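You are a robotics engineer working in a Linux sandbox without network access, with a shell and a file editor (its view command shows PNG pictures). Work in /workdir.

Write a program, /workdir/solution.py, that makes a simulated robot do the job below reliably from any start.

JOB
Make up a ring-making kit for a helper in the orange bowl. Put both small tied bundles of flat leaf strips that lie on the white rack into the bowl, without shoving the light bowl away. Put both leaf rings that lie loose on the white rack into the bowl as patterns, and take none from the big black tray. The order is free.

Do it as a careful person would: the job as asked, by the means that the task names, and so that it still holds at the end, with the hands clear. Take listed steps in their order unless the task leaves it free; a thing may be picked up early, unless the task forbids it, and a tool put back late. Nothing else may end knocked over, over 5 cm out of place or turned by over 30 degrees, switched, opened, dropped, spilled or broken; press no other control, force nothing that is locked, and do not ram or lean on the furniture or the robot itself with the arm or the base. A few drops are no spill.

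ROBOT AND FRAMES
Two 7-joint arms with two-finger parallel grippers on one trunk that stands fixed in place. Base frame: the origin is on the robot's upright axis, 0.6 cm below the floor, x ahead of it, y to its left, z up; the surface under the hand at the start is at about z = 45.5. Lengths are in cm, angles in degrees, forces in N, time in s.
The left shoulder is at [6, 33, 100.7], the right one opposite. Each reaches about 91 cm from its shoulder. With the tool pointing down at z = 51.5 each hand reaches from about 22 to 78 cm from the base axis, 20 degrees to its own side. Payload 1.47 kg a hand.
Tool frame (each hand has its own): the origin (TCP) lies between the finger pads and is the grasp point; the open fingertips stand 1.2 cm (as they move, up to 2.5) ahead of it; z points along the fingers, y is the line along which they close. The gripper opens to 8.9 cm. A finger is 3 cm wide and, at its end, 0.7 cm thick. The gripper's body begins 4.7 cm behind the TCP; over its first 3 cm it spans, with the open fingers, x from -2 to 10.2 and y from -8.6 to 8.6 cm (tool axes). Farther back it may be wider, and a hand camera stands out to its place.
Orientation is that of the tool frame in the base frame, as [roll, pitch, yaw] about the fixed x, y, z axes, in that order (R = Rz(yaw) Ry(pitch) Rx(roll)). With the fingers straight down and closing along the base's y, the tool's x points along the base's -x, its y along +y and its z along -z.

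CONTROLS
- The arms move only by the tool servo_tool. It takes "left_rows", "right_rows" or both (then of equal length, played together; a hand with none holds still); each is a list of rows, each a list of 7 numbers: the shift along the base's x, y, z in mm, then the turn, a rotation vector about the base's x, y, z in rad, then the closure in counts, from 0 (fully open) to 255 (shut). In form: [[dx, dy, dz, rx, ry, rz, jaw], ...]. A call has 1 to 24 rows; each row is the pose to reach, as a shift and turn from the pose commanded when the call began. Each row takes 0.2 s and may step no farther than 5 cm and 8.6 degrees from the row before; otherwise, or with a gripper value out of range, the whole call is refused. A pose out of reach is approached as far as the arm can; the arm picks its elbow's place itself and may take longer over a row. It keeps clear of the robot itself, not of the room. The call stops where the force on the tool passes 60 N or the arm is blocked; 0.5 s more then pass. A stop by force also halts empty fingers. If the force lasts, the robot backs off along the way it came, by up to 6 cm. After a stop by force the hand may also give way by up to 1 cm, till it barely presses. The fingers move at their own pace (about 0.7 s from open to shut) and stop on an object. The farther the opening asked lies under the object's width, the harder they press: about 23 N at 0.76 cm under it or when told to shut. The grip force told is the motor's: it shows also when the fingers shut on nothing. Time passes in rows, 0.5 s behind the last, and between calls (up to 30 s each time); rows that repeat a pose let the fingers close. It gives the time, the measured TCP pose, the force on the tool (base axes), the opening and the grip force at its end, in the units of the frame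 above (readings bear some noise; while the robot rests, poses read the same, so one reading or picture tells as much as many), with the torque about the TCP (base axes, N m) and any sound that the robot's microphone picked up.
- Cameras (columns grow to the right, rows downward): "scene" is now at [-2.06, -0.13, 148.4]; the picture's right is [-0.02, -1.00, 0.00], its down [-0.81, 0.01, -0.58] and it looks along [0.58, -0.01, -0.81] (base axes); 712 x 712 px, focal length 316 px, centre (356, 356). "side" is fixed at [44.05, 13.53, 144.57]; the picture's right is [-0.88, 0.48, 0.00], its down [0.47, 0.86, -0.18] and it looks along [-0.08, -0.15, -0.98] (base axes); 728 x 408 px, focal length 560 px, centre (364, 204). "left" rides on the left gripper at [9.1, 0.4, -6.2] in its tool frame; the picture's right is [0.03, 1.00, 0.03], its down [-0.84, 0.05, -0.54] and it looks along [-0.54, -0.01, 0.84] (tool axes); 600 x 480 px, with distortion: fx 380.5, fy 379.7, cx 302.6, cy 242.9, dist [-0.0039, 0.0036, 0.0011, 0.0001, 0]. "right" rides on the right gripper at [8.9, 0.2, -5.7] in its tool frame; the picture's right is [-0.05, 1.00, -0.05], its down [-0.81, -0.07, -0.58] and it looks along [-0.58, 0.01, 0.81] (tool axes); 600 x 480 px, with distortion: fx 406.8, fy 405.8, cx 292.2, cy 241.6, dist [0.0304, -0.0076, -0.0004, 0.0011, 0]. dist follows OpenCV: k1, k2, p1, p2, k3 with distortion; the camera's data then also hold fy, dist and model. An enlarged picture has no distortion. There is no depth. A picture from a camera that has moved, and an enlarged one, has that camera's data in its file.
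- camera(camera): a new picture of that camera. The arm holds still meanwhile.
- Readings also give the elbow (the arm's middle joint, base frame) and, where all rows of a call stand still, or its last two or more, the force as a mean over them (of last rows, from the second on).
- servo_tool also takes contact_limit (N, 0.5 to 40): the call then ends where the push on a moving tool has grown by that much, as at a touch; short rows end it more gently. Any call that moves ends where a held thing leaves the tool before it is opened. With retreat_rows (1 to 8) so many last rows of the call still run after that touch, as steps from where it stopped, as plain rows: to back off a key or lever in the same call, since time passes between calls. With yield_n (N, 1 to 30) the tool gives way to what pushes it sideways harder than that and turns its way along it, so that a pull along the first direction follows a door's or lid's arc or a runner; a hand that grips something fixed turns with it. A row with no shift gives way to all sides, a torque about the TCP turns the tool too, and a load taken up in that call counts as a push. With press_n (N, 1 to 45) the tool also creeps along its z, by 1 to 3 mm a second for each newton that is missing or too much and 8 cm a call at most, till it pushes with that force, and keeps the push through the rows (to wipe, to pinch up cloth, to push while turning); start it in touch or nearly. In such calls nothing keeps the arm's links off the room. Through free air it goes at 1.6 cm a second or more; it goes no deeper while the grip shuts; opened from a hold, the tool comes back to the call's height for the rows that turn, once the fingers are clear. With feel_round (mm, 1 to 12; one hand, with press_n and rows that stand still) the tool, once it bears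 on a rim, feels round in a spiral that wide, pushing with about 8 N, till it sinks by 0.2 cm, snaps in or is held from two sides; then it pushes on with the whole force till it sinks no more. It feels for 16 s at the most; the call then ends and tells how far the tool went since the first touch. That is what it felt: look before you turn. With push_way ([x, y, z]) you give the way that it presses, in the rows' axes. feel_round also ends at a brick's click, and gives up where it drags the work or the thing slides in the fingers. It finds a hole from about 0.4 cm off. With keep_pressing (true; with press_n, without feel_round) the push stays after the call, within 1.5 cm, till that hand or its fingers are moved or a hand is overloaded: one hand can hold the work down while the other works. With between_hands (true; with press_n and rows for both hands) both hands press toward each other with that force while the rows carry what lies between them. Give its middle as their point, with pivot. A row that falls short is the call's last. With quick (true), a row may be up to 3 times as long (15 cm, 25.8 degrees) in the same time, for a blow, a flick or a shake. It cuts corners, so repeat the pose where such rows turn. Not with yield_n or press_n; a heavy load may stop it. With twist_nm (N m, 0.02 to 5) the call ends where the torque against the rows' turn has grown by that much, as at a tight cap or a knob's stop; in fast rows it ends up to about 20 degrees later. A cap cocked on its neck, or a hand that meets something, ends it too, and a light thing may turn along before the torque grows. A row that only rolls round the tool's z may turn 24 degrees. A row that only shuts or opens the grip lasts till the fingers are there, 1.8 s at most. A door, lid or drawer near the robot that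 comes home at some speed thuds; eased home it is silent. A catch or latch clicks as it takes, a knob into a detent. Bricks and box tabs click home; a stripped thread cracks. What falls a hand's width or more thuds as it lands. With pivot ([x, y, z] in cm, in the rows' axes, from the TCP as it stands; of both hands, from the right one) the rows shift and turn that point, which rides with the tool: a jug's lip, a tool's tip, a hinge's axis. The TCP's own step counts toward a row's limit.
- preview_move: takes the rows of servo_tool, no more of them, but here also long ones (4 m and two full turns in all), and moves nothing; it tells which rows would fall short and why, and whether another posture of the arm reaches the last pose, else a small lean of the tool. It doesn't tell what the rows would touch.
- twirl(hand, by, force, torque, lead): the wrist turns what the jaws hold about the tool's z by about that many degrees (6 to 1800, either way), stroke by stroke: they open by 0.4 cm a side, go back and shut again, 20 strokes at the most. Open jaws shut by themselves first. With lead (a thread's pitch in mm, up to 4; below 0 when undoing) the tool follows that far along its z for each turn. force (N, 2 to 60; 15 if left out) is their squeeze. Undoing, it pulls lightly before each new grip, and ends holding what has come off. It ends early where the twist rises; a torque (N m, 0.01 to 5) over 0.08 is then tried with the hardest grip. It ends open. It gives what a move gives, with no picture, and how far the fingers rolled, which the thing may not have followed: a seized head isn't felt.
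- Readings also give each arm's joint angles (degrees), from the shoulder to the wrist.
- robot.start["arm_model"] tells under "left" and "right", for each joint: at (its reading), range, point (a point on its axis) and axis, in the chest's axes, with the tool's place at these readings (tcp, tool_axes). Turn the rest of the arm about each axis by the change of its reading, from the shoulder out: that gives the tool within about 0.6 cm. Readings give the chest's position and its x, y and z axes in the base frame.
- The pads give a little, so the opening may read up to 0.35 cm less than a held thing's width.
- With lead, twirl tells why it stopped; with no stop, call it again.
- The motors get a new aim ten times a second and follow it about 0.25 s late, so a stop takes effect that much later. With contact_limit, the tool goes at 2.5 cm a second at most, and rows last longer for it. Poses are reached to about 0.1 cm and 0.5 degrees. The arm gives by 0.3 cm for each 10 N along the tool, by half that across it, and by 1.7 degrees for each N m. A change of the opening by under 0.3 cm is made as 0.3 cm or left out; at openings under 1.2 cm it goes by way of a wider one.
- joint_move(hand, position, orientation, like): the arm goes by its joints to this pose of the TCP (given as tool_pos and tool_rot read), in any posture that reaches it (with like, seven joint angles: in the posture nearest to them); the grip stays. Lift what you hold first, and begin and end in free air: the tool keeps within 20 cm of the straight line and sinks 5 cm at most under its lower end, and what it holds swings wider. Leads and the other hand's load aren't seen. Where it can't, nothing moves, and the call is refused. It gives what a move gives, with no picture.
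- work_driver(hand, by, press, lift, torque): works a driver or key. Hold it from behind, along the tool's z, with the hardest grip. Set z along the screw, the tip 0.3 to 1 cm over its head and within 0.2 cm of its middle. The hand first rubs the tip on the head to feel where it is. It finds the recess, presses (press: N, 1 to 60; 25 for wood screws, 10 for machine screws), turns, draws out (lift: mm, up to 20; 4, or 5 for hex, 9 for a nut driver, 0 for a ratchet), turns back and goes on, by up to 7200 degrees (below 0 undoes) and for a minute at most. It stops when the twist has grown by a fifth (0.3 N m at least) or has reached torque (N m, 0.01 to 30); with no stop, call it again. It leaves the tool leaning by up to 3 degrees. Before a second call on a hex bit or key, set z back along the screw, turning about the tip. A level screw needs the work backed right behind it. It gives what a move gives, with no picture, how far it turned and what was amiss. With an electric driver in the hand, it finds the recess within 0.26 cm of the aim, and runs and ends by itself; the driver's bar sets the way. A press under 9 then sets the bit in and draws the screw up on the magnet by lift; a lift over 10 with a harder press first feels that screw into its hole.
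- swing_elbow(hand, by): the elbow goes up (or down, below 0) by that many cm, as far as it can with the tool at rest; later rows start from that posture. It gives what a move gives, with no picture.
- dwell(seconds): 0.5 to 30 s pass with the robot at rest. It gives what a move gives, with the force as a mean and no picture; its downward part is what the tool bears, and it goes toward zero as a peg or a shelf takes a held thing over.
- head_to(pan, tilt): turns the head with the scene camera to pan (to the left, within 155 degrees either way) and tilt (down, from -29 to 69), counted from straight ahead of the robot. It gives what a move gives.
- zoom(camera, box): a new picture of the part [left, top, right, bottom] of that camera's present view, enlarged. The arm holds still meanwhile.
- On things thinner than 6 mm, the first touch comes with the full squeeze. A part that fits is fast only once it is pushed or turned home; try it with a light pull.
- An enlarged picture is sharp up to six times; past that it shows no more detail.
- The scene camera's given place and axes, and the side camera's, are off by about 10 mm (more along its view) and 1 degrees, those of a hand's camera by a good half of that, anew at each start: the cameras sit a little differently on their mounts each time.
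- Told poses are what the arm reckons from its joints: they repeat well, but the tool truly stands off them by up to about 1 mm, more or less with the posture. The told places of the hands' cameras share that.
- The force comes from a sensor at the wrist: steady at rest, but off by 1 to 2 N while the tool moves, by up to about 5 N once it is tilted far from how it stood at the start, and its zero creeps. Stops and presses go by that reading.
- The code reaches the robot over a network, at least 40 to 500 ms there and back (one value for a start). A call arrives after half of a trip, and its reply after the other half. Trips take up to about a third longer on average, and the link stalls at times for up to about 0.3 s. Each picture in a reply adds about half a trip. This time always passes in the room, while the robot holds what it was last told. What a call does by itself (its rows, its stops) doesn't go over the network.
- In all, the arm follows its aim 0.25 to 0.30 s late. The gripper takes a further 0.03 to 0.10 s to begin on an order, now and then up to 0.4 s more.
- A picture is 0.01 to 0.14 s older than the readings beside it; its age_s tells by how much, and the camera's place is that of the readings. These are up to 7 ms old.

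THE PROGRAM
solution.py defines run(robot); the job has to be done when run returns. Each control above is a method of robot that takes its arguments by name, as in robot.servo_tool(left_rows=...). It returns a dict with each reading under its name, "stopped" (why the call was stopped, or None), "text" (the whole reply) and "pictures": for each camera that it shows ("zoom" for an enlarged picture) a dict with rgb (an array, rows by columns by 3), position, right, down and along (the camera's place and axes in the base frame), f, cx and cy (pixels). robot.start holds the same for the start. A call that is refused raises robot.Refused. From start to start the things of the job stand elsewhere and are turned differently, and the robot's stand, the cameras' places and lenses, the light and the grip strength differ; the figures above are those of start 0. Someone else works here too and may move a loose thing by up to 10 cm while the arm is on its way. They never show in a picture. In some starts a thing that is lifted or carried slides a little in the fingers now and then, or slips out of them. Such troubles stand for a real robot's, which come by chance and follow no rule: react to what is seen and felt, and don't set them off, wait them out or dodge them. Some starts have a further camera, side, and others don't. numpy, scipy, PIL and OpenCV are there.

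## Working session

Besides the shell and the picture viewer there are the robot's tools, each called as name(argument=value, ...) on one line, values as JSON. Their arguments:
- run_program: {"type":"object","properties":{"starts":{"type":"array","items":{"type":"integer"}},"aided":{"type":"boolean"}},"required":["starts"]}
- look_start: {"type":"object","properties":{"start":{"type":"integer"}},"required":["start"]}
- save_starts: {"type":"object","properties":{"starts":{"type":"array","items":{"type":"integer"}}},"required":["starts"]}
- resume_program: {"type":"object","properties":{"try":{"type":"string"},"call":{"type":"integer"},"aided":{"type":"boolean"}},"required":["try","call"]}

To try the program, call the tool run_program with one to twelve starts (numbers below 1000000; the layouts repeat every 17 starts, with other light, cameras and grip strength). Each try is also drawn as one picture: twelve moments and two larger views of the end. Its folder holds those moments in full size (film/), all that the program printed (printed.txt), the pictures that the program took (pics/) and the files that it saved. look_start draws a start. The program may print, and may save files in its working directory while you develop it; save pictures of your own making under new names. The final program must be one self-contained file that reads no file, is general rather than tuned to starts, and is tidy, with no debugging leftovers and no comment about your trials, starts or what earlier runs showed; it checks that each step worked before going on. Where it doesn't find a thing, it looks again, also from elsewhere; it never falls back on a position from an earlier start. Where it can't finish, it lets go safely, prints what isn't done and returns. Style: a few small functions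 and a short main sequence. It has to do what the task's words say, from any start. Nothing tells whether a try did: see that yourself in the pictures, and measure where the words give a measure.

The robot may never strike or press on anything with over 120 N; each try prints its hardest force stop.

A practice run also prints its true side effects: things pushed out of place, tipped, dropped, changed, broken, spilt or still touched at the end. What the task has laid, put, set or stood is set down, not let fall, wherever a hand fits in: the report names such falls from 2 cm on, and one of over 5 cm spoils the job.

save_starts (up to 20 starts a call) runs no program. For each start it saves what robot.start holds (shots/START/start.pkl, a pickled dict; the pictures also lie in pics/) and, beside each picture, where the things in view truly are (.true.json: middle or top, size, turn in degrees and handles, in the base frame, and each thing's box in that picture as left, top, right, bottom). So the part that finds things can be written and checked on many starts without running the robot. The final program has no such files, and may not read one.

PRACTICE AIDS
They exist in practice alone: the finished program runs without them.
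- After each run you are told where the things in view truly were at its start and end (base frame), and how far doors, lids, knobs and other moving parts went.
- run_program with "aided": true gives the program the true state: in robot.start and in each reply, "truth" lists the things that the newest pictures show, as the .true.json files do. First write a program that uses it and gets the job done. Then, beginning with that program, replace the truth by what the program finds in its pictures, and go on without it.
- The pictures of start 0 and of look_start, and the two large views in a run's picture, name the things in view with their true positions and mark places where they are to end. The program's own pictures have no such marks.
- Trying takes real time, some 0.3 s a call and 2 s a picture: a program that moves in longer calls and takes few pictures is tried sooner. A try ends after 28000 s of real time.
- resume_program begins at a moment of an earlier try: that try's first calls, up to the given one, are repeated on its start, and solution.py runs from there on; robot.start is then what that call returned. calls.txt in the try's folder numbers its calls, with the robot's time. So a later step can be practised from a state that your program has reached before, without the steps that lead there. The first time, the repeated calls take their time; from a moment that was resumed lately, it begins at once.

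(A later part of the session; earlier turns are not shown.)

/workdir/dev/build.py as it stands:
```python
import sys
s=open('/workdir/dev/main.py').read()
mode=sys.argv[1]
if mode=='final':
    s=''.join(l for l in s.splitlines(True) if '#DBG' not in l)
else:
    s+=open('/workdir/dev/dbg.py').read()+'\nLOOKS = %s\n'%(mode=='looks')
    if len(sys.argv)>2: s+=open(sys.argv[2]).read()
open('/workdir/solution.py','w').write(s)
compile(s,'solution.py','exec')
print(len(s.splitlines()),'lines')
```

run_program(starts=[102,103,104,105,106,107,108,109,110,111])

```text
start 102: the program ran to its end; ended at 378 s after 246 calls; force stops 0; side effects: none; picture: runs/024_start102/film.png
truly, at the start (base frame, cm): fresh strip bundle middle [37.6, -5.1, 46.9], turned 9.0 degrees; orange bowl middle [38.2, 19.8, 48.8], turned -86.0 degrees; fresh strip bundle middle [36.8, 4.2, 46.9], turned -178.0 degrees; leaf ring middle [52.4, -2.6, 47.2], turned -81.0 degrees; leaf ring middle [68.7, -2.6, 47.4], turned -90.0 degrees; leaf ring middle [69.9, -23.2, 54.3], turned 84.0 degrees; leaf strip middle [65.4, 23.5, 57.4], turned -120.0 degrees; leaf ring middle [57.1, -20.6, 51.3], turned -156.0 degrees; leaf ring middle [57.4, -29.3, 53.8], turned -6.0 degrees; leaf strip middle [68.8, 31.0, 57.6], turned -84.0 degrees; leaf strip middle [65.3, 36.8, 57.1], turned -86.0 degrees; leaf ring middle [56.1, -14.5, 50.6], turned 90.0 degrees; leaf strip middle [69.0, 34.4, 57.9], turned -111.0 degrees; leaf strip middle [68.6, 32.6, 57.4], turned -67.0 degrees; leaf ring middle [48.5, -17.2, 53.0], turned 173.0 degrees; leaf ring middle [61.5, -25.8, 51.6], turned -123.0 degrees
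truly, at the end (base frame, cm): fresh strip bundle middle [39.6, 16.7, 51.7], turned 51.0 degrees; orange bowl middle [38.2, 19.8, 48.8], turned -86.0 degrees; fresh strip bundle middle [35.3, 20.4, 51.5], turned -135.0 degrees; leaf ring middle [35.3, 19.1, 48.0], turned 17.0 degrees; leaf ring middle [39.0, 17.0, 48.3], turned -164.0 degrees; leaf strip middle [61.7, 25.9, 54.7], turned -88.0 degrees; leaf strip middle [65.4, 23.5, 57.4], turned -120.0 degrees; leaf strip middle [62.5, 35.1, 54.5], turned -81.0 degrees; leaf strip middle [68.7, 23.5, 57.8], turned -69.0 degrees; leaf strip middle [65.3, 36.8, 57.1], turned -86.0 degrees; leaf strip middle [68.8, 31.0, 57.6], turned -84.0 degrees; leaf strip middle [68.6, 32.6, 57.4], turned -67.0 degrees; leaf strip middle [69.0, 34.4, 57.9], turned -111.0 degrees; cabbage seedling middle [48.7, 35.3, 52.5], turned -90.0 degrees; big strip bundle middle [63.6, 27.6, 50.2], turned -86.0 degrees; leaf strip middle [70.9, 22.3, 57.0], turned -169.0 degrees
Looking again: the bundle or the bowl is no longer where it was
Looking again: the bundle had to be drawn into the open
Both rings and both bundles are in the bowl.

start 103: the program ran to its end; ended at 378 s after 243 calls; force stops 0; side effects: none; picture: runs/024_start103/film.png
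truly, at the start (base frame, cm): fresh strip bundle middle [34.7, -7.4, 45.5], turned -10.0 degrees; orange bowl middle [34.5, 14.7, 47.3], turned -70.0 degrees; fresh strip bundle middle [40.8, 0.2, 45.5], turned 7.0 degrees; leaf ring middle [50.5, -7.2, 46.1], turned -87.0 degrees; leaf ring middle [64.6, -7.4, 46.1], turned -89.0 degrees; leaf strip middle [64.3, 30.3, 56.1], turned -110.0 degrees; leaf strip middle [64.1, 26.9, 55.8], turned -83.0 degrees; leaf strip middle [64.0, 28.5, 55.6], turned -66.0 degrees; leaf strip middle [69.9, 28.4, 57.3], turned -119.0 degrees; leaf strip middle [60.5, 32.7, 55.3], turned -85.0 degrees; leaf strip middle [60.9, 20.0, 55.7], turned -119.0 degrees; leaf strip middle [69.5, 33.8, 57.4], turned 0.0 degrees; leaf strip middle [64.2, 20.1, 56.0], turned -68.0 degrees; leaf strip middle [65.8, 31.2, 55.5], turned -26.0 degrees; leaf strip middle [70.7, 23.3, 57.1], turned -118.0 degrees; leaf strip middle [67.5, 21.9, 55.8], turned -101.0 degrees
truly, at the end (base frame, cm): fresh strip bundle middle [33.7, 17.2, 50.5], turned -1.0 degrees; orange bowl middle [34.5, 14.6, 47.3], turned -70.0 degrees; fresh strip bundle middle [32.5, 12.7, 49.7], turned -8.0 degrees; leaf ring middle [36.3, 16.1, 46.7], turned -112.0 degrees; leaf ring middle [30.2, 14.5, 47.2], turned 46.0 degrees; leaf strip middle [60.9, 20.0, 55.7], turned -119.0 degrees; leaf strip middle [57.5, 22.2, 53.0], turned -87.0 degrees; leaf strip middle [64.2, 20.1, 56.0], turned -68.0 degrees; leaf strip middle [66.5, 18.9, 55.2], turned -168.0 degrees; leaf strip middle [69.5, 15.3, 56.3], turned -138.0 degrees; leaf strip middle [68.7, 18.2, 56.0], turned -127.0 degrees; leaf strip middle [64.1, 26.9, 55.8], turned -83.0 degrees; leaf strip middle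 [67.5, 21.9, 55.8], turned -101.0 degrees; leaf strip middle [53.0, 5.4, 44.5], turned 3.0 degrees; big strip bundle middle [59.2, 23.8, 48.7], turned -85.0 degrees; leaf strip middle [58.1, 30.9, 53.0], turned -80.0 degrees
Looking again: the bundle or the bowl is no longer where it was
Looking again: the bundle had to be drawn into the open
Both rings and both bundles are in the bowl.

start 104: the program ran to its end; ended at 284 s after 158 calls; force stops 0; side effects: none; picture: runs/024_start104/film.png
truly, at the start (base frame, cm): fresh strip bundle middle [37.8, -11.3, 44.9], turned 6.0 degrees; orange bowl middle [38.8, 11.8, 46.7], turned -100.0 degrees; fresh strip bundle middle [50.6, -2.5, 44.9], turned 1.0 degrees; leaf ring middle [54.0, -10.8, 45.2], turned -73.0 degrees; leaf ring middle [68.3, -8.7, 45.3], turned -89.0 degrees; leaf ring middle [57.7, -35.0, 51.6], turned -5.0 degrees; leaf ring middle [49.9, -35.1, 51.2], turned 170.0 degrees; leaf ring middle [53.1, -40.0, 50.7], turned -178.0 degrees; leaf ring middle [64.0, -40.5, 52.3], turned -10.0 degrees; leaf ring middle [42.4, -35.9, 53.0], turned -160.0 degrees; leaf ring middle [53.9, -36.4, 49.6], turned 174.0 degrees; leaf ring middle [54.8, -45.3, 51.2], turned -150.0 degrees; leaf ring middle [56.5, -31.0, 49.3], turned 123.0 degrees; leaf ring middle [43.8, -28.7, 52.2], turned 6.0 degrees; leaf ring middle [57.1, -41.6, 49.1], turned 56.0 degrees; leaf ring middle [61.7, -31.5, 49.4], turned -122.0 degrees
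truly, at the end (base frame, cm): fresh strip bundle middle [38.8, 14.4, 49.6], turned 158.0 degrees; orange bowl middle [38.9, 11.7, 46.7], turned -100.0 degrees; fresh strip bundle middle [36.7, 9.1, 49.4], turned -10.0 degrees; leaf ring middle [39.9, 14.2, 45.9], turned -98.0 degrees; leaf ring middle [36.0, 10.7, 45.9], turned -57.0 degrees; leaf strip middle [64.5, 16.7, 55.2], turned -119.0 degrees; leaf strip middle [60.9, 18.9, 52.5], turned -87.0 degrees; leaf strip middle [67.8, 16.7, 55.5], turned -68.0 degrees; leaf strip middle [69.9, 15.5, 54.8], turned -168.0 degrees; leaf strip middle [72.1, 14.8, 55.6], turned -128.0 degrees; leaf strip middle [73.0, 11.9, 55.9], turned -138.0 degrees; leaf strip middle [71.5, 16.2, 55.0], turned -73.0 degrees; leaf strip middle [71.0, 18.6, 55.4], turned -101.0 degrees; leaf strip middle [67.6, 24.1, 55.4], turned -83.0 degrees; leaf strip middle [57.0, 3.6, 43.7], turned 3.0 degrees; big strip bundle middle [62.7, 20.6, 48.1], turned -85.0 degrees
Both rings and both bundles are in the bowl.

start 105: the program ran to its end; ended at 265 s after 157 calls; force stops 0; side effects: none; picture: runs/024_start105/film.png
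truly, at the start (base frame, cm): fresh strip bundle middle [37.9, -1.5, 44.7], turned 174.0 degrees; orange bowl middle [35.8, 21.9, 46.5], turned -72.0 degrees; fresh strip bundle middle [35.1, 6.5, 44.7], turned 3.0 degrees; leaf ring middle [53.1, 2.6, 45.1], turned -82.0 degrees; leaf ring middle [65.1, 1.0, 45.1], turned -88.0 degrees; leaf strip middle [60.2, 39.5, 54.7], turned -84.0 degrees; leaf strip middle [63.8, 33.9, 55.2], turned -81.0 degrees; leaf strip middle [63.9, 37.2, 55.5], turned -109.0 degrees; leaf strip middle [60.8, 26.4, 55.0], turned -118.0 degrees; leaf strip middle [63.6, 35.4, 55.0], turned -65.0 degrees; leaf strip middle [57.6, 37.7, 52.3], turned -79.0 degrees; leaf strip middle [57.2, 28.6, 52.3], turned -86.0 degrees; leaf strip middle [64.1, 26.5, 55.3], turned -67.0 degrees; leaf strip middle [65.4, 38.1, 54.9], turned -25.0 degrees; leaf ring middle [46.0, -14.0, 50.6], turned 175.0 degrees; leaf strip middle [69.4, 34.7, 56.6], turned -117.0 degrees
truly, at the end (base frame, cm): fresh strip bundle middle [37.3, 19.3, 49.2], turned -120.0 degrees; orange bowl middle [35.7, 22.1, 46.5], turned -70.0 degrees; fresh strip bundle middle [32.9, 21.8, 48.9], turned 52.0 degrees; leaf ring middle [31.9, 19.5, 46.3], turned -110.0 degrees; leaf ring middle [36.2, 19.1, 45.7], turned -146.0 degrees; leaf strip middle [57.2, 28.6, 52.3], turned -86.0 degrees; leaf strip middle [60.8, 26.4, 55.0], turned -118.0 degrees; leaf strip middle [57.6, 37.7, 52.3], turned -79.0 degrees; leaf strip middle [64.1, 26.5, 55.3], turned -67.0 degrees; leaf strip middle [60.2, 39.5, 54.7], turned -84.0 degrees; leaf strip middle [63.8, 33.9, 55.2], turned -81.0 degrees; leaf strip middle [63.6, 35.4, 55.0], turned -65.0 degrees; leaf strip middle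 [63.9, 37.2, 55.5], turned -109.0 degrees; leaf strip middle [66.3, 25.4, 54.6], turned -166.0 degrees; big strip bundle middle [58.9, 30.3, 47.9], turned -84.0 degrees; leaf strip middle [67.4, 28.5, 55.2], turned -100.0 degrees
Both rings and both bundles are in the bowl.

start 106: the program ran to its end; ended at 226 s after 160 calls; force stops 0; side effects: stray ring broken; picture: runs/024_start106/film.png
truly, at the start (base frame, cm): fresh strip bundle middle [41.5, -8.6, 41.3], turned -4.0 degrees; orange bowl middle [39.5, 11.3, 43.0], turned -106.0 degrees; fresh strip bundle middle [40.4, -2.3, 41.3], turned -9.0 degrees; leaf ring middle [54.6, -9.1, 41.6], turned -106.0 degrees; leaf ring middle [67.9, -11.8, 41.7], turned -93.0 degrees; leaf ring middle [43.9, -28.7, 48.0], turned 2.0 degrees; leaf ring middle [48.8, -24.0, 46.7], turned 170.0 degrees; leaf strip middle [62.9, 14.1, 48.4], turned -91.0 degrees; leaf strip middle [66.0, 11.8, 50.9], turned -124.0 degrees; leaf ring middle [44.1, -24.2, 45.9], turned 62.0 degrees; leaf ring middle [42.0, -35.1, 48.8], turned -164.0 degrees; leaf ring middle [46.8, -26.5, 44.8], turned 19.0 degrees; leaf ring middle [52.0, -26.7, 45.1], turned 39.0 degrees; leaf ring middle [49.0, -35.0, 47.1], turned 166.0 degrees; leaf strip middle [64.0, 22.5, 48.4], turned -84.0 degrees; leaf strip middle [66.6, 23.9, 50.6], turned -89.0 degrees
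truly, at the end (base frame, cm): fresh strip bundle middle [39.0, 13.8, 45.5], turned -12.0 degrees; orange bowl middle [39.6, 11.2, 43.0], turned -106.0 degrees; fresh strip bundle middle [37.6, 8.9, 45.4], turned -6.0 degrees; leaf ring middle [37.1, 10.5, 42.2], turned -168.0 degrees; leaf ring middle [38.8, 13.8, 42.2], turned -8.0 degrees; leaf strip middle [66.0, 11.8, 50.9], turned -124.0 degrees; leaf strip middle [62.9, 14.1, 48.4], turned -91.0 degrees; leaf strip middle [69.0, 11.6, 51.1], turned -72.0 degrees; leaf strip middle [70.9, 10.4, 50.5], turned -172.0 degrees; leaf strip middle [69.4, 18.5, 51.1], turned -87.0 degrees; leaf strip middle [72.9, 9.6, 51.3], turned -132.0 degrees; leaf strip middle [72.5, 10.9, 50.7], turned -77.0 degrees; leaf strip middle [72.2, 13.2, 51.0], turned -106.0 degrees; leaf strip middle [64.0, 22.5, 48.4], turned -84.0 degrees; leaf strip middle [73.5, 6.8, 51.5], turned -142.0 degrees; leaf strip middle [69.4, 19.9, 50.9], turned -70.0 degrees
Both rings and both bundles are in the bowl.

start 107: the program ran to its end; ended at 304 s after 199 calls; force stops 0; side effects: none; picture: runs/024_start107/film.png
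truly, at the start (base frame, cm): fresh strip bundle middle [36.6, -8.7, 39.2], turned -5.0 degrees; orange bowl middle [36.2, 13.0, 40.9], turned -80.0 degrees; fresh strip bundle middle [35.9, -0.5, 39.2], turned 176.0 degrees; leaf ring middle [48.3, -5.8, 39.5], turned -81.0 degrees; leaf ring middle [63.0, -5.9, 39.6], turned -92.0 degrees; leaf ring middle [40.6, -23.6, 45.7], turned 5.0 degrees; leaf ring middle [45.1, -18.8, 44.5], turned 173.0 degrees; leaf strip middle [59.7, 16.4, 48.5], turned -121.0 degrees; leaf strip middle [62.6, 16.3, 48.7], turned -69.0 degrees; leaf ring middle [39.2, -29.9, 46.5], turned -161.0 degrees; leaf ring middle [40.7, -19.3, 43.6], turned 66.0 degrees; leaf strip middle [62.6, 23.0, 48.6], turned -84.0 degrees; leaf ring middle [45.9, -29.3, 44.8], turned 169.0 degrees; leaf ring middle [48.4, -21.2, 43.0], turned 42.0 degrees; leaf ring middle [43.4, -21.3, 42.7], turned 22.0 degrees; leaf strip middle [56.6, 18.4, 46.1], turned -88.0 degrees
truly, at the end (base frame, cm): fresh strip bundle middle [35.5, 15.6, 43.3], turned -13.0 degrees; orange bowl middle [36.2, 13.0, 40.9], turned -80.0 degrees; fresh strip bundle middle [34.5, 10.8, 43.3], turned 173.0 degrees; leaf ring middle [34.3, 11.8, 40.2], turned -78.0 degrees; leaf ring middle [35.4, 15.1, 40.2], turned -36.0 degrees; leaf strip middle [59.7, 16.4, 48.5], turned -121.0 degrees; leaf strip middle [56.6, 18.4, 46.1], turned -88.0 degrees; leaf strip middle [62.6, 16.3, 48.7], turned -69.0 degrees; leaf strip middle [64.5, 15.3, 48.1], turned -169.0 degrees; leaf strip middle [66.5, 14.6, 48.8], turned -129.0 degrees; leaf strip middle [67.2, 12.0, 49.1], turned -139.0 degrees; leaf strip middle [65.9, 15.9, 48.3], turned -74.0 degrees; leaf strip middle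 [65.6, 18.0, 48.6], turned -103.0 degrees; leaf strip middle [62.6, 23.0, 48.6], turned -84.0 degrees; leaf strip middle [62.5, 24.3, 48.4], turned -67.0 degrees; leaf strip middle [57.3, 26.5, 46.1], turned -81.0 degrees
Looking again: the bundle had to be drawn into the open
Both rings and both bundles are in the bowl.

start 108: the program ran to its end; ended at 347 s after 209 calls; force stops 0; side effects: none; picture: runs/024_start108/film.png
truly, at the start (base frame, cm): fresh strip bundle middle [35.9, -8.3, 41.8], turned -4.0 degrees; orange bowl middle [35.7, 13.8, 43.5], turned -89.0 degrees; fresh strip bundle middle [37.5, -0.9, 41.8], turned -179.0 degrees; leaf ring middle [49.3, -8.0, 42.1], turned -103.0 degrees; leaf ring middle [62.8, -6.5, 42.2], turned -89.0 degrees; leaf ring middle [40.1, -24.6, 48.4], turned 6.0 degrees; leaf ring middle [38.7, -31.1, 49.2], turned -160.0 degrees; leaf ring middle [45.6, -30.5, 47.5], turned 170.0 degrees; leaf ring middle [44.7, -19.7, 47.1], turned 173.0 degrees; leaf ring middle [40.2, -20.2, 46.3], turned 66.0 degrees; leaf ring middle [37.7, -27.1, 46.2], turned -146.0 degrees; leaf ring middle [52.7, -30.4, 47.9], turned -6.0 degrees; leaf ring middle [42.0, -27.5, 45.4], turned 10.0 degrees; leaf ring middle [42.9, -22.3, 45.3], turned 23.0 degrees; leaf ring middle [48.1, -22.1, 45.6], turned 42.0 degrees; leaf strip middle [56.2, 18.6, 48.8], turned -88.0 degrees
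truly, at the end (base frame, cm): fresh strip bundle middle [34.4, 16.0, 46.0], turned 8.0 degrees; orange bowl middle [35.8, 13.8, 43.5], turned -89.0 degrees; fresh strip bundle middle [34.4, 11.6, 45.8], turned -175.0 degrees; leaf ring middle [33.5, 12.4, 42.7], turned -112.0 degrees; leaf ring middle [34.6, 15.9, 42.9], turned -75.0 degrees; leaf strip middle [59.4, 16.6, 51.2], turned -120.0 degrees; leaf strip middle [56.2, 18.6, 48.8], turned -88.0 degrees; leaf strip middle [62.4, 16.5, 51.5], turned -69.0 degrees; leaf strip middle [64.3, 15.4, 50.9], turned -168.0 degrees; leaf strip middle [66.3, 14.7, 51.6], turned -128.0 degrees; leaf strip middle [67.1, 12.1, 51.9], turned -139.0 degrees; leaf strip middle [65.8, 16.1, 51.1], turned -74.0 degrees; leaf strip middle [62.3, 23.3, 51.4], turned -83.0 degrees; leaf strip middle [65.4, 18.2, 51.4], turned -102.0 degrees; leaf strip middle [62.2, 24.7, 51.2], turned -67.0 degrees; leaf strip middle [56.8, 26.9, 48.8], turned -80.0 degrees
Looking again: stopped in row 6 (right hand): the held thing left the tool; the commanded pose is now the measured one
Both rings and both bundles are in the bowl.

start 109: the program ran to its end; ended at 242 s after 160 calls; force stops 0; side effects: none; picture: runs/024_start109/film.png
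truly, at the start (base frame, cm): fresh strip bundle middle [37.1, -0.3, 43.9], turned 21.0 degrees; orange bowl middle [34.7, 23.0, 45.6], turned -91.0 degrees; fresh strip bundle middle [35.2, 6.5, 43.9], turned 17.0 degrees; leaf ring middle [53.3, 0.7, 44.3], turned -85.0 degrees; leaf ring middle [65.5, 2.8, 44.4], turned -86.0 degrees; leaf ring middle [56.2, -23.5, 50.6], turned -3.0 degrees; leaf ring middle [48.6, -24.0, 50.1], turned 173.0 degrees; leaf ring middle [54.8, -19.7, 48.3], turned 125.0 degrees; leaf ring middle [42.3, -18.0, 51.1], turned 9.0 degrees; leaf ring middle [55.4, -15.2, 48.2], turned -153.0 degrees; leaf ring middle [47.0, -12.4, 49.7], turned 177.0 degrees; leaf ring middle [60.0, -19.9, 48.4], turned -119.0 degrees; leaf ring middle [62.7, -28.6, 51.3], turned -7.0 degrees; leaf ring middle [52.5, -25.1, 48.6], turned 177.0 degrees; leaf ring middle [50.7, -14.8, 48.1], turned 46.0 degrees; leaf ring middle [51.9, -28.6, 49.7], turned -176.0 degrees
truly, at the end (base frame, cm): fresh strip bundle middle [31.7, 23.4, 48.3], turned 54.0 degrees; orange bowl middle [34.7, 22.9, 45.6], turned -91.0 degrees; fresh strip bundle middle [36.3, 20.8, 48.1], turned 66.0 degrees; leaf ring middle [32.0, 22.6, 45.0], turned -27.0 degrees; leaf ring middle [35.5, 20.0, 45.3], turned -162.0 degrees; leaf strip middle [57.0, 29.6, 51.0], turned -85.0 degrees; leaf strip middle [60.6, 27.5, 53.6], turned -116.0 degrees; leaf strip middle [57.2, 38.1, 50.9], turned -77.0 degrees; leaf strip middle [63.9, 27.9, 53.9], turned -65.0 degrees; leaf strip middle [59.7, 40.0, 53.3], turned -82.0 degrees; leaf strip middle [63.5, 34.6, 53.8], turned -80.0 degrees; leaf strip middle [63.2, 36.1, 53.6], turned -63.0 degrees; leaf strip middle [63.4,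 37.8, 54.1], turned -107.0 degrees; cabbage seedling middle [44.0, 37.7, 49.3], turned -86.0 degrees; big strip bundle middle [58.6, 31.3, 46.9], turned -83.0 degrees; cabbage seedling middle [43.3, 40.0, 51.6], turned -86.0 degrees
Both rings and both bundles are in the bowl.

start 110: the program ran to its end; ended at 369 s after 215 calls; force stops 0; side effects: none; picture: runs/024_start110/film.png
truly, at the start (base frame, cm): fresh strip bundle middle [39.3, 0.5, 41.7], turned 180.0 degrees; orange bowl middle [37.9, 21.8, 43.4], turned -75.0 degrees; fresh strip bundle middle [40.9, 8.0, 41.7], turned 9.0 degrees; leaf ring middle [55.0, 0.8, 42.0], turned -97.0 degrees; leaf ring middle [68.9, 3.3, 42.0], turned -87.0 degrees; leaf ring middle [52.3, -11.7, 47.1], turned 179.0 degrees; leaf ring middle [61.3, -21.5, 47.9], turned 0.0 degrees; leaf ring middle [48.2, -17.0, 48.4], turned 11.0 degrees; leaf ring middle [60.2, -13.9, 45.6], turned -150.0 degrees; leaf ring middle [55.8, -13.7, 45.5], turned 48.0 degrees; leaf ring middle [54.3, -22.3, 47.5], turned 175.0 degrees; leaf ring middle [59.8, -18.0, 45.7], turned 128.0 degrees; leaf ring middle [71.7, -15.0, 48.2], turned 90.0 degrees; leaf ring middle [58.7, -8.6, 45.0], turned 96.0 degrees; leaf ring middle [64.6, -18.0, 45.9], turned -117.0 degrees; leaf ring middle [47.5, -23.6, 49.1], turned -155.0 degrees
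truly, at the end (base frame, cm): fresh strip bundle middle [35.2, 22.0, 45.9], turned -120.0 degrees; orange bowl middle [38.0, 21.9, 43.4], turned -76.0 degrees; fresh strip bundle middle [39.7, 19.6, 45.8], turned 72.0 degrees; leaf ring middle [35.3, 21.5, 42.7], turned -15.0 degrees; leaf ring middle [38.6, 19.2, 42.7], turned -178.0 degrees; leaf strip middle [59.8, 27.5, 48.7], turned -82.0 degrees; leaf strip middle [63.2, 25.8, 51.2], turned -114.0 degrees; leaf strip middle [59.6, 35.8, 48.8], turned -75.0 degrees; leaf strip middle [61.8, 37.6, 50.9], turned -80.0 degrees; leaf strip middle [65.4, 32.8, 51.4], turned -78.0 degrees; leaf strip middle [66.2, 26.0, 51.4], turned -63.0 degrees; leaf strip middle [65.1, 34.1, 51.2], turned -61.0 degrees; leaf strip middle [65.3, 35.7, 51.6], turned -105.0 degrees; cabbage seedling middle [47.4, 34.5, 46.7], turned -83.0 degrees; cabbage seedling middle [46.7, 36.6, 48.8], turned -83.0 degrees; big strip bundle middle [61.2, 29.2, 44.7], turned -80.0 degrees
Looking again: stopped in row 2 (left hand): the held thing left the tool; the commanded pose is now the measured one
Both rings and both bundles are in the bowl.

start 111: the program ran to its end; ended at 281 s after 203 calls; force stops 0; side effects: none; picture: runs/024_start111/film.png
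truly, at the start (base frame, cm): fresh strip bundle middle [42.0, -6.5, 45.0], turned 7.0 degrees; orange bowl middle [38.0, 16.3, 46.8], turned -77.0 degrees; fresh strip bundle middle [36.4, 3.1, 45.0], turned 175.0 degrees; leaf ring middle [55.7, -4.2, 45.4], turned -81.0 degrees; leaf ring middle [67.7, -4.9, 45.4], turned -89.0 degrees; leaf strip middle [60.4, 22.5, 52.5], turned -87.0 degrees; leaf strip middle [64.0, 20.3, 55.2], turned -119.0 degrees; leaf strip middle [61.0, 31.5, 52.6], turned -80.0 degrees; leaf ring middle [48.3, -19.3, 50.8], turned 174.0 degrees; leaf ring middle [43.4, -24.7, 52.2], turned 6.0 degrees; leaf strip middle [63.6, 33.2, 54.9], turned -85.0 degrees; leaf ring middle [43.3, -19.9, 49.9], turned 67.0 degrees; leaf strip middle [67.2, 20.2, 55.5], turned -68.0 degrees; cabbage seedling middle [47.7, 31.4, 50.3], turned -89.0 degrees; cabbage seedling middle [47.2, 33.7, 52.7], turned -89.0 degrees; leaf strip middle [67.1, 27.6, 55.4], turned -83.0 degrees
truly, at the end (base frame, cm): fresh strip bundle middle [35.0, 16.1, 49.4], turned 57.0 degrees; orange bowl middle [38.5, 16.2, 46.8], turned -80.0 degrees; fresh strip bundle middle [39.4, 14.1, 49.3], turned -123.0 degrees; leaf ring middle [35.6, 15.1, 46.0], turned -57.0 degrees; leaf ring middle [39.0, 13.2, 46.0], turned -174.0 degrees; leaf strip middle [60.4, 22.5, 52.5], turned -87.0 degrees; leaf strip middle [64.0, 20.3, 55.2], turned -119.0 degrees; leaf strip middle [67.2, 20.2, 55.5], turned -68.0 degrees; leaf strip middle [61.0, 31.5, 52.6], turned -80.0 degrees; leaf strip middle [63.6, 33.2, 54.9], turned -85.0 degrees; leaf strip middle [69.3, 19.1, 54.8], turned -168.0 degrees; big strip bundle middle [62.2, 24.2, 48.1], turned -85.0 degrees; leaf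 strip middle [70.5, 22.2, 55.4], turned -102.0 degrees; cabbage seedling middle [47.7, 31.4, 50.3], turned -89.0 degrees; leaf strip middle [71.5, 18.4, 55.6], turned -128.0 degrees; cabbage seedling middle [47.2, 33.7, 52.7], turned -89.0 degrees
Looking again: the bundle or the bowl is no longer where it was
Both rings and both bundles are in the bowl.
```

```bash
cd /workdir && ls runs/024_start106 && head -c 3000 runs/024_start106/calls.txt; cat runs/024_start106/printed.txt; cat dev/dbg.py
```

```text
calls.txt
film
film.png
pics
printed.txt
solution.py
1 1.6 s joint_move
2 3.3 s joint_move
3 3.4 s camera
4 7.9 s servo_tool
5 9.2 s dwell
6 9.3 s camera
7 12.2 s servo_tool
8 13.6 s dwell
9 13.6 s camera
10 15.6 s servo_tool
11 17.0 s dwell
12 17.0 s camera
13 19.4 s servo_tool
14 20.7 s dwell
15 20.8 s camera
16 22.7 s servo_tool
17 24.0 s dwell
18 24.1 s camera
19 26.1 s servo_tool
20 27.4 s dwell
21 27.5 s camera
22 29.0 s servo_tool
23 30.3 s dwell
24 30.4 s camera
25 31.9 s servo_tool
26 33.3 s dwell
27 33.3 s camera
28 35.1 s servo_tool
29 36.4 s dwell
30 36.5 s camera
31 38.6 s servo_tool
32 40.0 s dwell
33 40.0 s camera
34 41.3 s servo_tool
35 42.7 s dwell
36 42.7 s camera
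37 57.2 s preview_move
38 60.5 s servo_tool
39 61.8 s dwell
40 61.9 s camera
41 65.2 s servo_tool
42 66.6 s dwell
43 66.6 s camera
44 68.6 s servo_tool
45 69.9 s dwell
46 70.0 s camera
47 71.8 s servo_tool
48 73.5 s servo_tool
49 74.9 s servo_tool
50 76.8 s servo_tool
51 78.2 s dwell
52 78.2 s camera
53 78.8 s preview_move
54 83.7 s servo_tool
55 85.1 s dwell
56 85.1 s camera
57 85.9 s servo_tool
58 89.4 s servo_tool
59 90.5 s servo_tool
60 92.0 s servo_tool
61 93.5 s servo_tool
62 95.5 s servo_tool
63 96.8 s dwell
64 96.8 s camera
65 98.5 s servo_tool
66 99.9 s dwell
67 99.9 s camera
68 102.1 s preview_move
69 105.3 s servo_tool
70 106.6 s dwell
71 106.7 s camera
72 109.9 s servo_tool
73 111.2 s dwell
74 111.3 s camera
75 113.2 s servo_tool
76 114.5 s dwell
77 114.6 s camera
78 116.5 s servo_tool
79 118.5 s servo_tool
80 119.5 s servo_tool
81 121.4 s servo_tool
82 122.8 s dwell
83 122.8 s camera
84 123.9 s dwell
85 124.9 s dwell
86 125.4 s preview_move
87 128.4 s servo_tool
88 129.7 s dwell
89 129.8 s camera
90 130.6 s servo_tool
91 134.0 s servo_tool
92 135.2 s servo_tool
93 136.8 s servo_tool
94 138.2 s servo_tool
95 142.5 s servo_tool
96 143.8 s dwell
97 143.9 s camera
98 146.3 s servo_tool
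99 147.6 s dwell
100 147.7 s camera
101 148.6 s preview_move
102 152.3 s servo_tool
103 153.7 s dwell
104 153.7 s camera
105 157.0 s servo_tool
106 158.3 s dwell
107 158.4 s camera
108 160.3 s servo_tool
109 161.7 s dwell
110 161.7 s camera
111 163.6 s servo_tool
112 164.8 s servo_tool
113 166.5 s servo_tool
114 167.9 s dwell
115 167.9 s camera
116 169.0 s preview_move
117 171.2 s servo_tool
118 172.5 s dwell
119 172.6 s camera
120 173.4 s servo_tool
121 176.2 s servo_tool
122 177.4 s servo_tool
123 178.8 s servo_tool
124 180.1 s servo_tool
125 182.0 s servo_tool
126 183.4 s dwell
127 183.4 s camera
128 186.0 s servo_tool
129 187.3 s dwell
130 187.4 s camera
131 188.4 s preview_move
132 191.3 s servo_tool
133 192.7 s dwell
134 192.7 s camera
135 196.0 s servo_tool
136 197.3 s dwell
137 197.3 s camera
138 199.2 s servo_tool
139 200.6 s dwell
140 200.6 s camera
141 202.6 s servo_tool
142 203.9 s servo_tool
143 205.8 s servo_tool
144 207.2 s dwell
145 207.2 s camera
146 208.2 s preview_move
147 210.9 s servo_tool
148 212.3 s dwell
149 212.3 s camera
150 213.2 s servo_tool
151 215.9 s servo_tool
152 217.1 s servo_tool
153 218.6 s servBoth rings and both bundles are in the bowl.


# debugging aids
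import pickle as _pickle
np.set_printoptions(suppress=True, linewidth=220)
_S = {"truth": [], "log": [], "n": 0, "last": {}}

import builtins as _b
def print(*a):
    with open("log.txt", "a") as f: _b.print(*a, file=f)
    if str(a[0]).startswith(("Looking", "Stopping", "Not in", "Both")): _b.print(*a)

def dbg(*a): print(*a)

class _Spy:
    def __init__(s, robot): s._r = robot; s.start = robot.start; s.Refused = robot.Refused
    def __getattr__(s, name):
        f = getattr(s._r, name)
        def g(**kw):
            r = f(**kw); _S["n"] += 1
            if r.get("pictures"):
                if "truth" in r: _S["truth"] = r["truth"]
                _pickle.dump(dict(r, reading=_S["last"]), open("v%03d.pkl" % _S["n"], "wb"))
            elif "left_tool_pos" in r or "right_tool_pos" in r: _S["last"] = {k: v for k, v in r.items() if k != "truth"}
            return r
        return g

def dbg_start(robot): return _Spy(robot)

def dbg_move(arm, goal):
    r = arm.reading
    snd = [v for k, v in r.items() if "sound" in k or "hear" in k]
    print("  #%d t%.0f" % (_S["n"], r["clock"]), arm.side[0], goal.round(1), "err %.2f" % np.linalg.norm(arm.pose[:3] - goal[:3]), np.round(arm.read("joint angles")).astype(int), "F", arm.read("wrist_force"), "open", arm.read("opening"), arm.read("grip_force"), r["stopped"] or "", *snd)

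def _task():
    return [t for t in _S["truth"] if t["name"] in ("leaf ring", "fresh strip bundle", "orange bowl")]

def dbg_thing(tag, t):
    c = [u for u in _task() if t.kind in u["name"]]
    u = min(c, key=lambda u: np.linalg.norm(u["centre"] - t.centre)) if c else None
    print(tag, "#%d" % _S["n"], t.kind, t.centre.round(2), t.angles.round(), "score %.2f" % t.score, *(("err", (t.centre - u["centre"]).round(2), "yaw", u["yaw"], "tilt", u["tilt"]) if u else ()))

def dbg_look(arm, tag):
    if not LOOKS: return
    arm.picture(); dbg_truth(arm, tag)

def dbg_truth(arm, tag):
    p = arm.pose[:3]
    print(tag, "#%d" % _S["n"], "tcp", p, *["| %s %s yaw %s tilt %s z %s" % (t["name"][-4:], t["centre"], t["yaw"], t["tilt"], t["foot_top_z"]) for t in _task() if np.linalg.norm((t["centre"] - p)[:2]) < 6])

def dbg_site(site, arm):
    print("SITE", arm.side, "floor %.2f" % site.floor, "bowl", site.bowl.top.round(2), round(site.bowl.radius, 2), "rim", site.rim.round(1), site.heading, "mount", arm.mount.round(2))
    for t in site.things: print("  ", t.kind, t.centre.round(2), t.angles.round(), round(t.score, 2), t.size.round(2))
    d = dict(site.__dict__); d["bowl"] = site.bowl.__dict__; d["things"] = [t.__dict__ for t in site.things]
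    _pickle.dump(dict(site=d, mount=arm.mount, white=arm.white, side=arm.side), open("site%03d.pkl" % _S["n"], "wb"))
```

View /workdir/runs/024_start106/film.png

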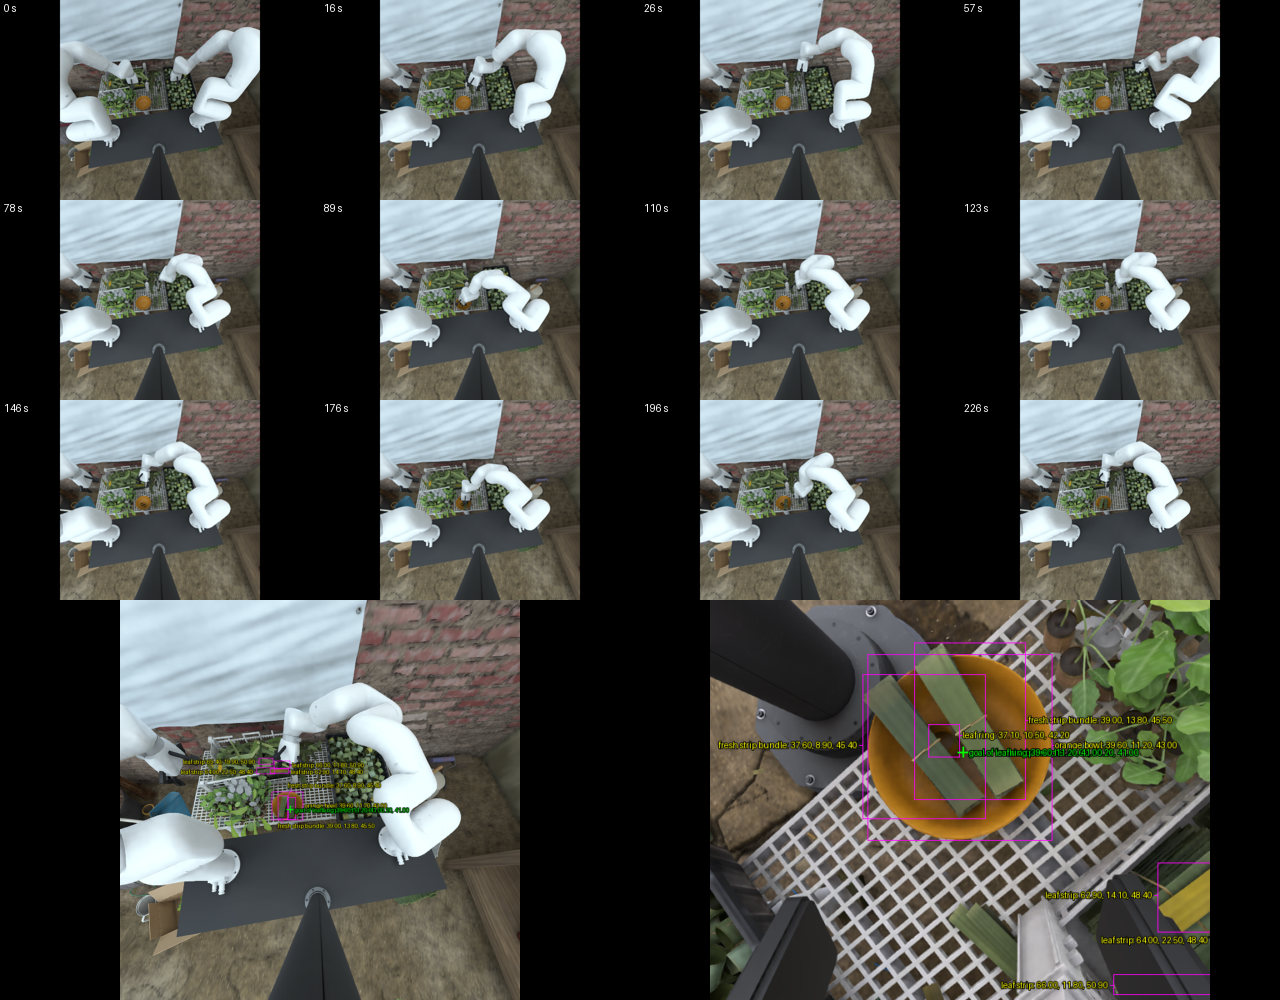

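```bash
cd /workdir && python3 dev/build.py looks && grep -n "DBG" dev/main.py
```

```text
1230 lines
398:        dbg("support", np.sort(support[1:])[::-1][:14]) #DBG
406:        dbg("bowl now", bowl and bowl.top.round(2)) #DBG
627:            elif thing.score > 0.45 and apart(thing): dbg("   (weak", thing.kind, thing.centre.round(1), thing.angles.round(), round(thing.score, 2), ")") #DBG
716:        dbg("preview", text[:200]) #DBG
726:            dbg_move(self, path[first:first + 24][-1]) #DBG
761:            dbg("  swing"); dbg_move(self, pose) #DBG
763:            dbg("  swing refused") #DBG
831:        dbg("plan", poses[best].round(1), "cost", costs[best].round(2), "strain", arm.strain(poses[best]).round(2), "twist", arm.twist(poses[best]).round()) #DBG
870:    dbg("grip clearance", site.clearance(backed_off(poses[best], [0, 2, 4, HOVER]), hand_shape(openings[best])).round(2), "opening", openings[best].round(2), "shift", holds[best, 3].round(1)) #DBG
890:    dbg("drag", shift.round(1), "room", room[np.argmax(gains)].round(1), "offset", ways[best]) #DBG
959:    dbg("release", (slots[best].centre - site.bowl.top).round(2), slots[best].angles.round(), "toward", toward.round(), "clear", site.clearance(poses[best:best+1], hand_shape(load.thing.size[1] + 0.7)).round(2)) #DBG
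970:    dbg_thing("close look", seen) #DBG
1029:        dbg("   hold", round(seen.score, 2), (seen.centre - expected.centre).round(1), (seen.angles - expected.angles).round()) #DBG
1039:    dbg_truth(arm, "lifted") #DBG
1051:        dbg_truth(arm, "over bowl") #DBG
1067:    dbg_look(arm, "lowered") #DBG
1081:        dbg_thing("in bowl", seen) #DBG
1139:    dbg_site(site, arms[0]) #DBG
1145:    dbg_site(site, arms[0]) #DBG
1162:    robot = dbg_start(robot) #DBG
```

run_program(starts=[106], aided=true)

```text
start 106: the program ran to its end; ended at 234 s after 166 calls; force stops 0; side effects: none; picture: runs/025_start106/film.png
truly, at the start (base frame, cm): fresh strip bundle middle [41.5, -8.6, 41.3], turned -4.0 degrees; orange bowl middle [39.5, 11.3, 43.0], turned -106.0 degrees; fresh strip bundle middle [40.4, -2.3, 41.3], turned -9.0 degrees; leaf ring middle [54.6, -9.1, 41.6], turned -106.0 degrees; leaf ring middle [67.9, -11.8, 41.7], turned -93.0 degrees; leaf ring middle [43.9, -28.7, 48.0], turned 2.0 degrees; leaf ring middle [48.8, -24.0, 46.7], turned 170.0 degrees; leaf strip middle [62.9, 14.1, 48.4], turned -91.0 degrees; leaf strip middle [66.0, 11.8, 50.9], turned -124.0 degrees; leaf ring middle [44.1, -24.2, 45.9], turned 62.0 degrees; leaf ring middle [42.0, -35.1, 48.8], turned -164.0 degrees; leaf ring middle [46.8, -26.5, 44.8], turned 19.0 degrees; leaf ring middle [52.0, -26.7, 45.1], turned 39.0 degrees; leaf ring middle [49.0, -35.0, 47.1], turned 166.0 degrees; leaf strip middle [64.0, 22.5, 48.4], turned -84.0 degrees; leaf strip middle [66.6, 23.9, 50.6], turned -89.0 degrees
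truly, at the end (base frame, cm): fresh strip bundle middle [39.1, 12.8, 45.6], turned -12.0 degrees; orange bowl middle [39.7, 10.3, 43.0], turned -116.0 degrees; fresh strip bundle middle [38.1, 9.1, 45.2], turned -10.0 degrees; leaf ring middle [36.8, 10.3, 42.2], turned -111.0 degrees; leaf ring middle [39.4, 12.9, 42.2], turned -25.0 degrees; leaf strip middle [66.0, 11.8, 50.9], turned -124.0 degrees; leaf strip middle [62.9, 14.1, 48.4], turned -91.0 degrees; leaf strip middle [69.0, 11.6, 51.1], turned -72.0 degrees; leaf strip middle [70.9, 10.4, 50.5], turned -172.0 degrees; leaf strip middle [69.4, 18.5, 51.1], turned -87.0 degrees; leaf strip middle [72.9, 9.6, 51.3], turned -132.0 degrees; leaf strip middle [72.5, 10.9, 50.7], turned -77.0 degrees; leaf strip middle [73.5, 6.8, 51.5], turned -142.0 degrees; leaf strip middle [72.2, 13.2, 51.0], turned -106.0 degrees; leaf strip middle [64.0, 22.5, 48.4], turned -84.0 degrees; leaf strip middle [69.4, 19.9, 50.9], turned -70.0 degrees
Both rings and both bundles are in the bowl.
```

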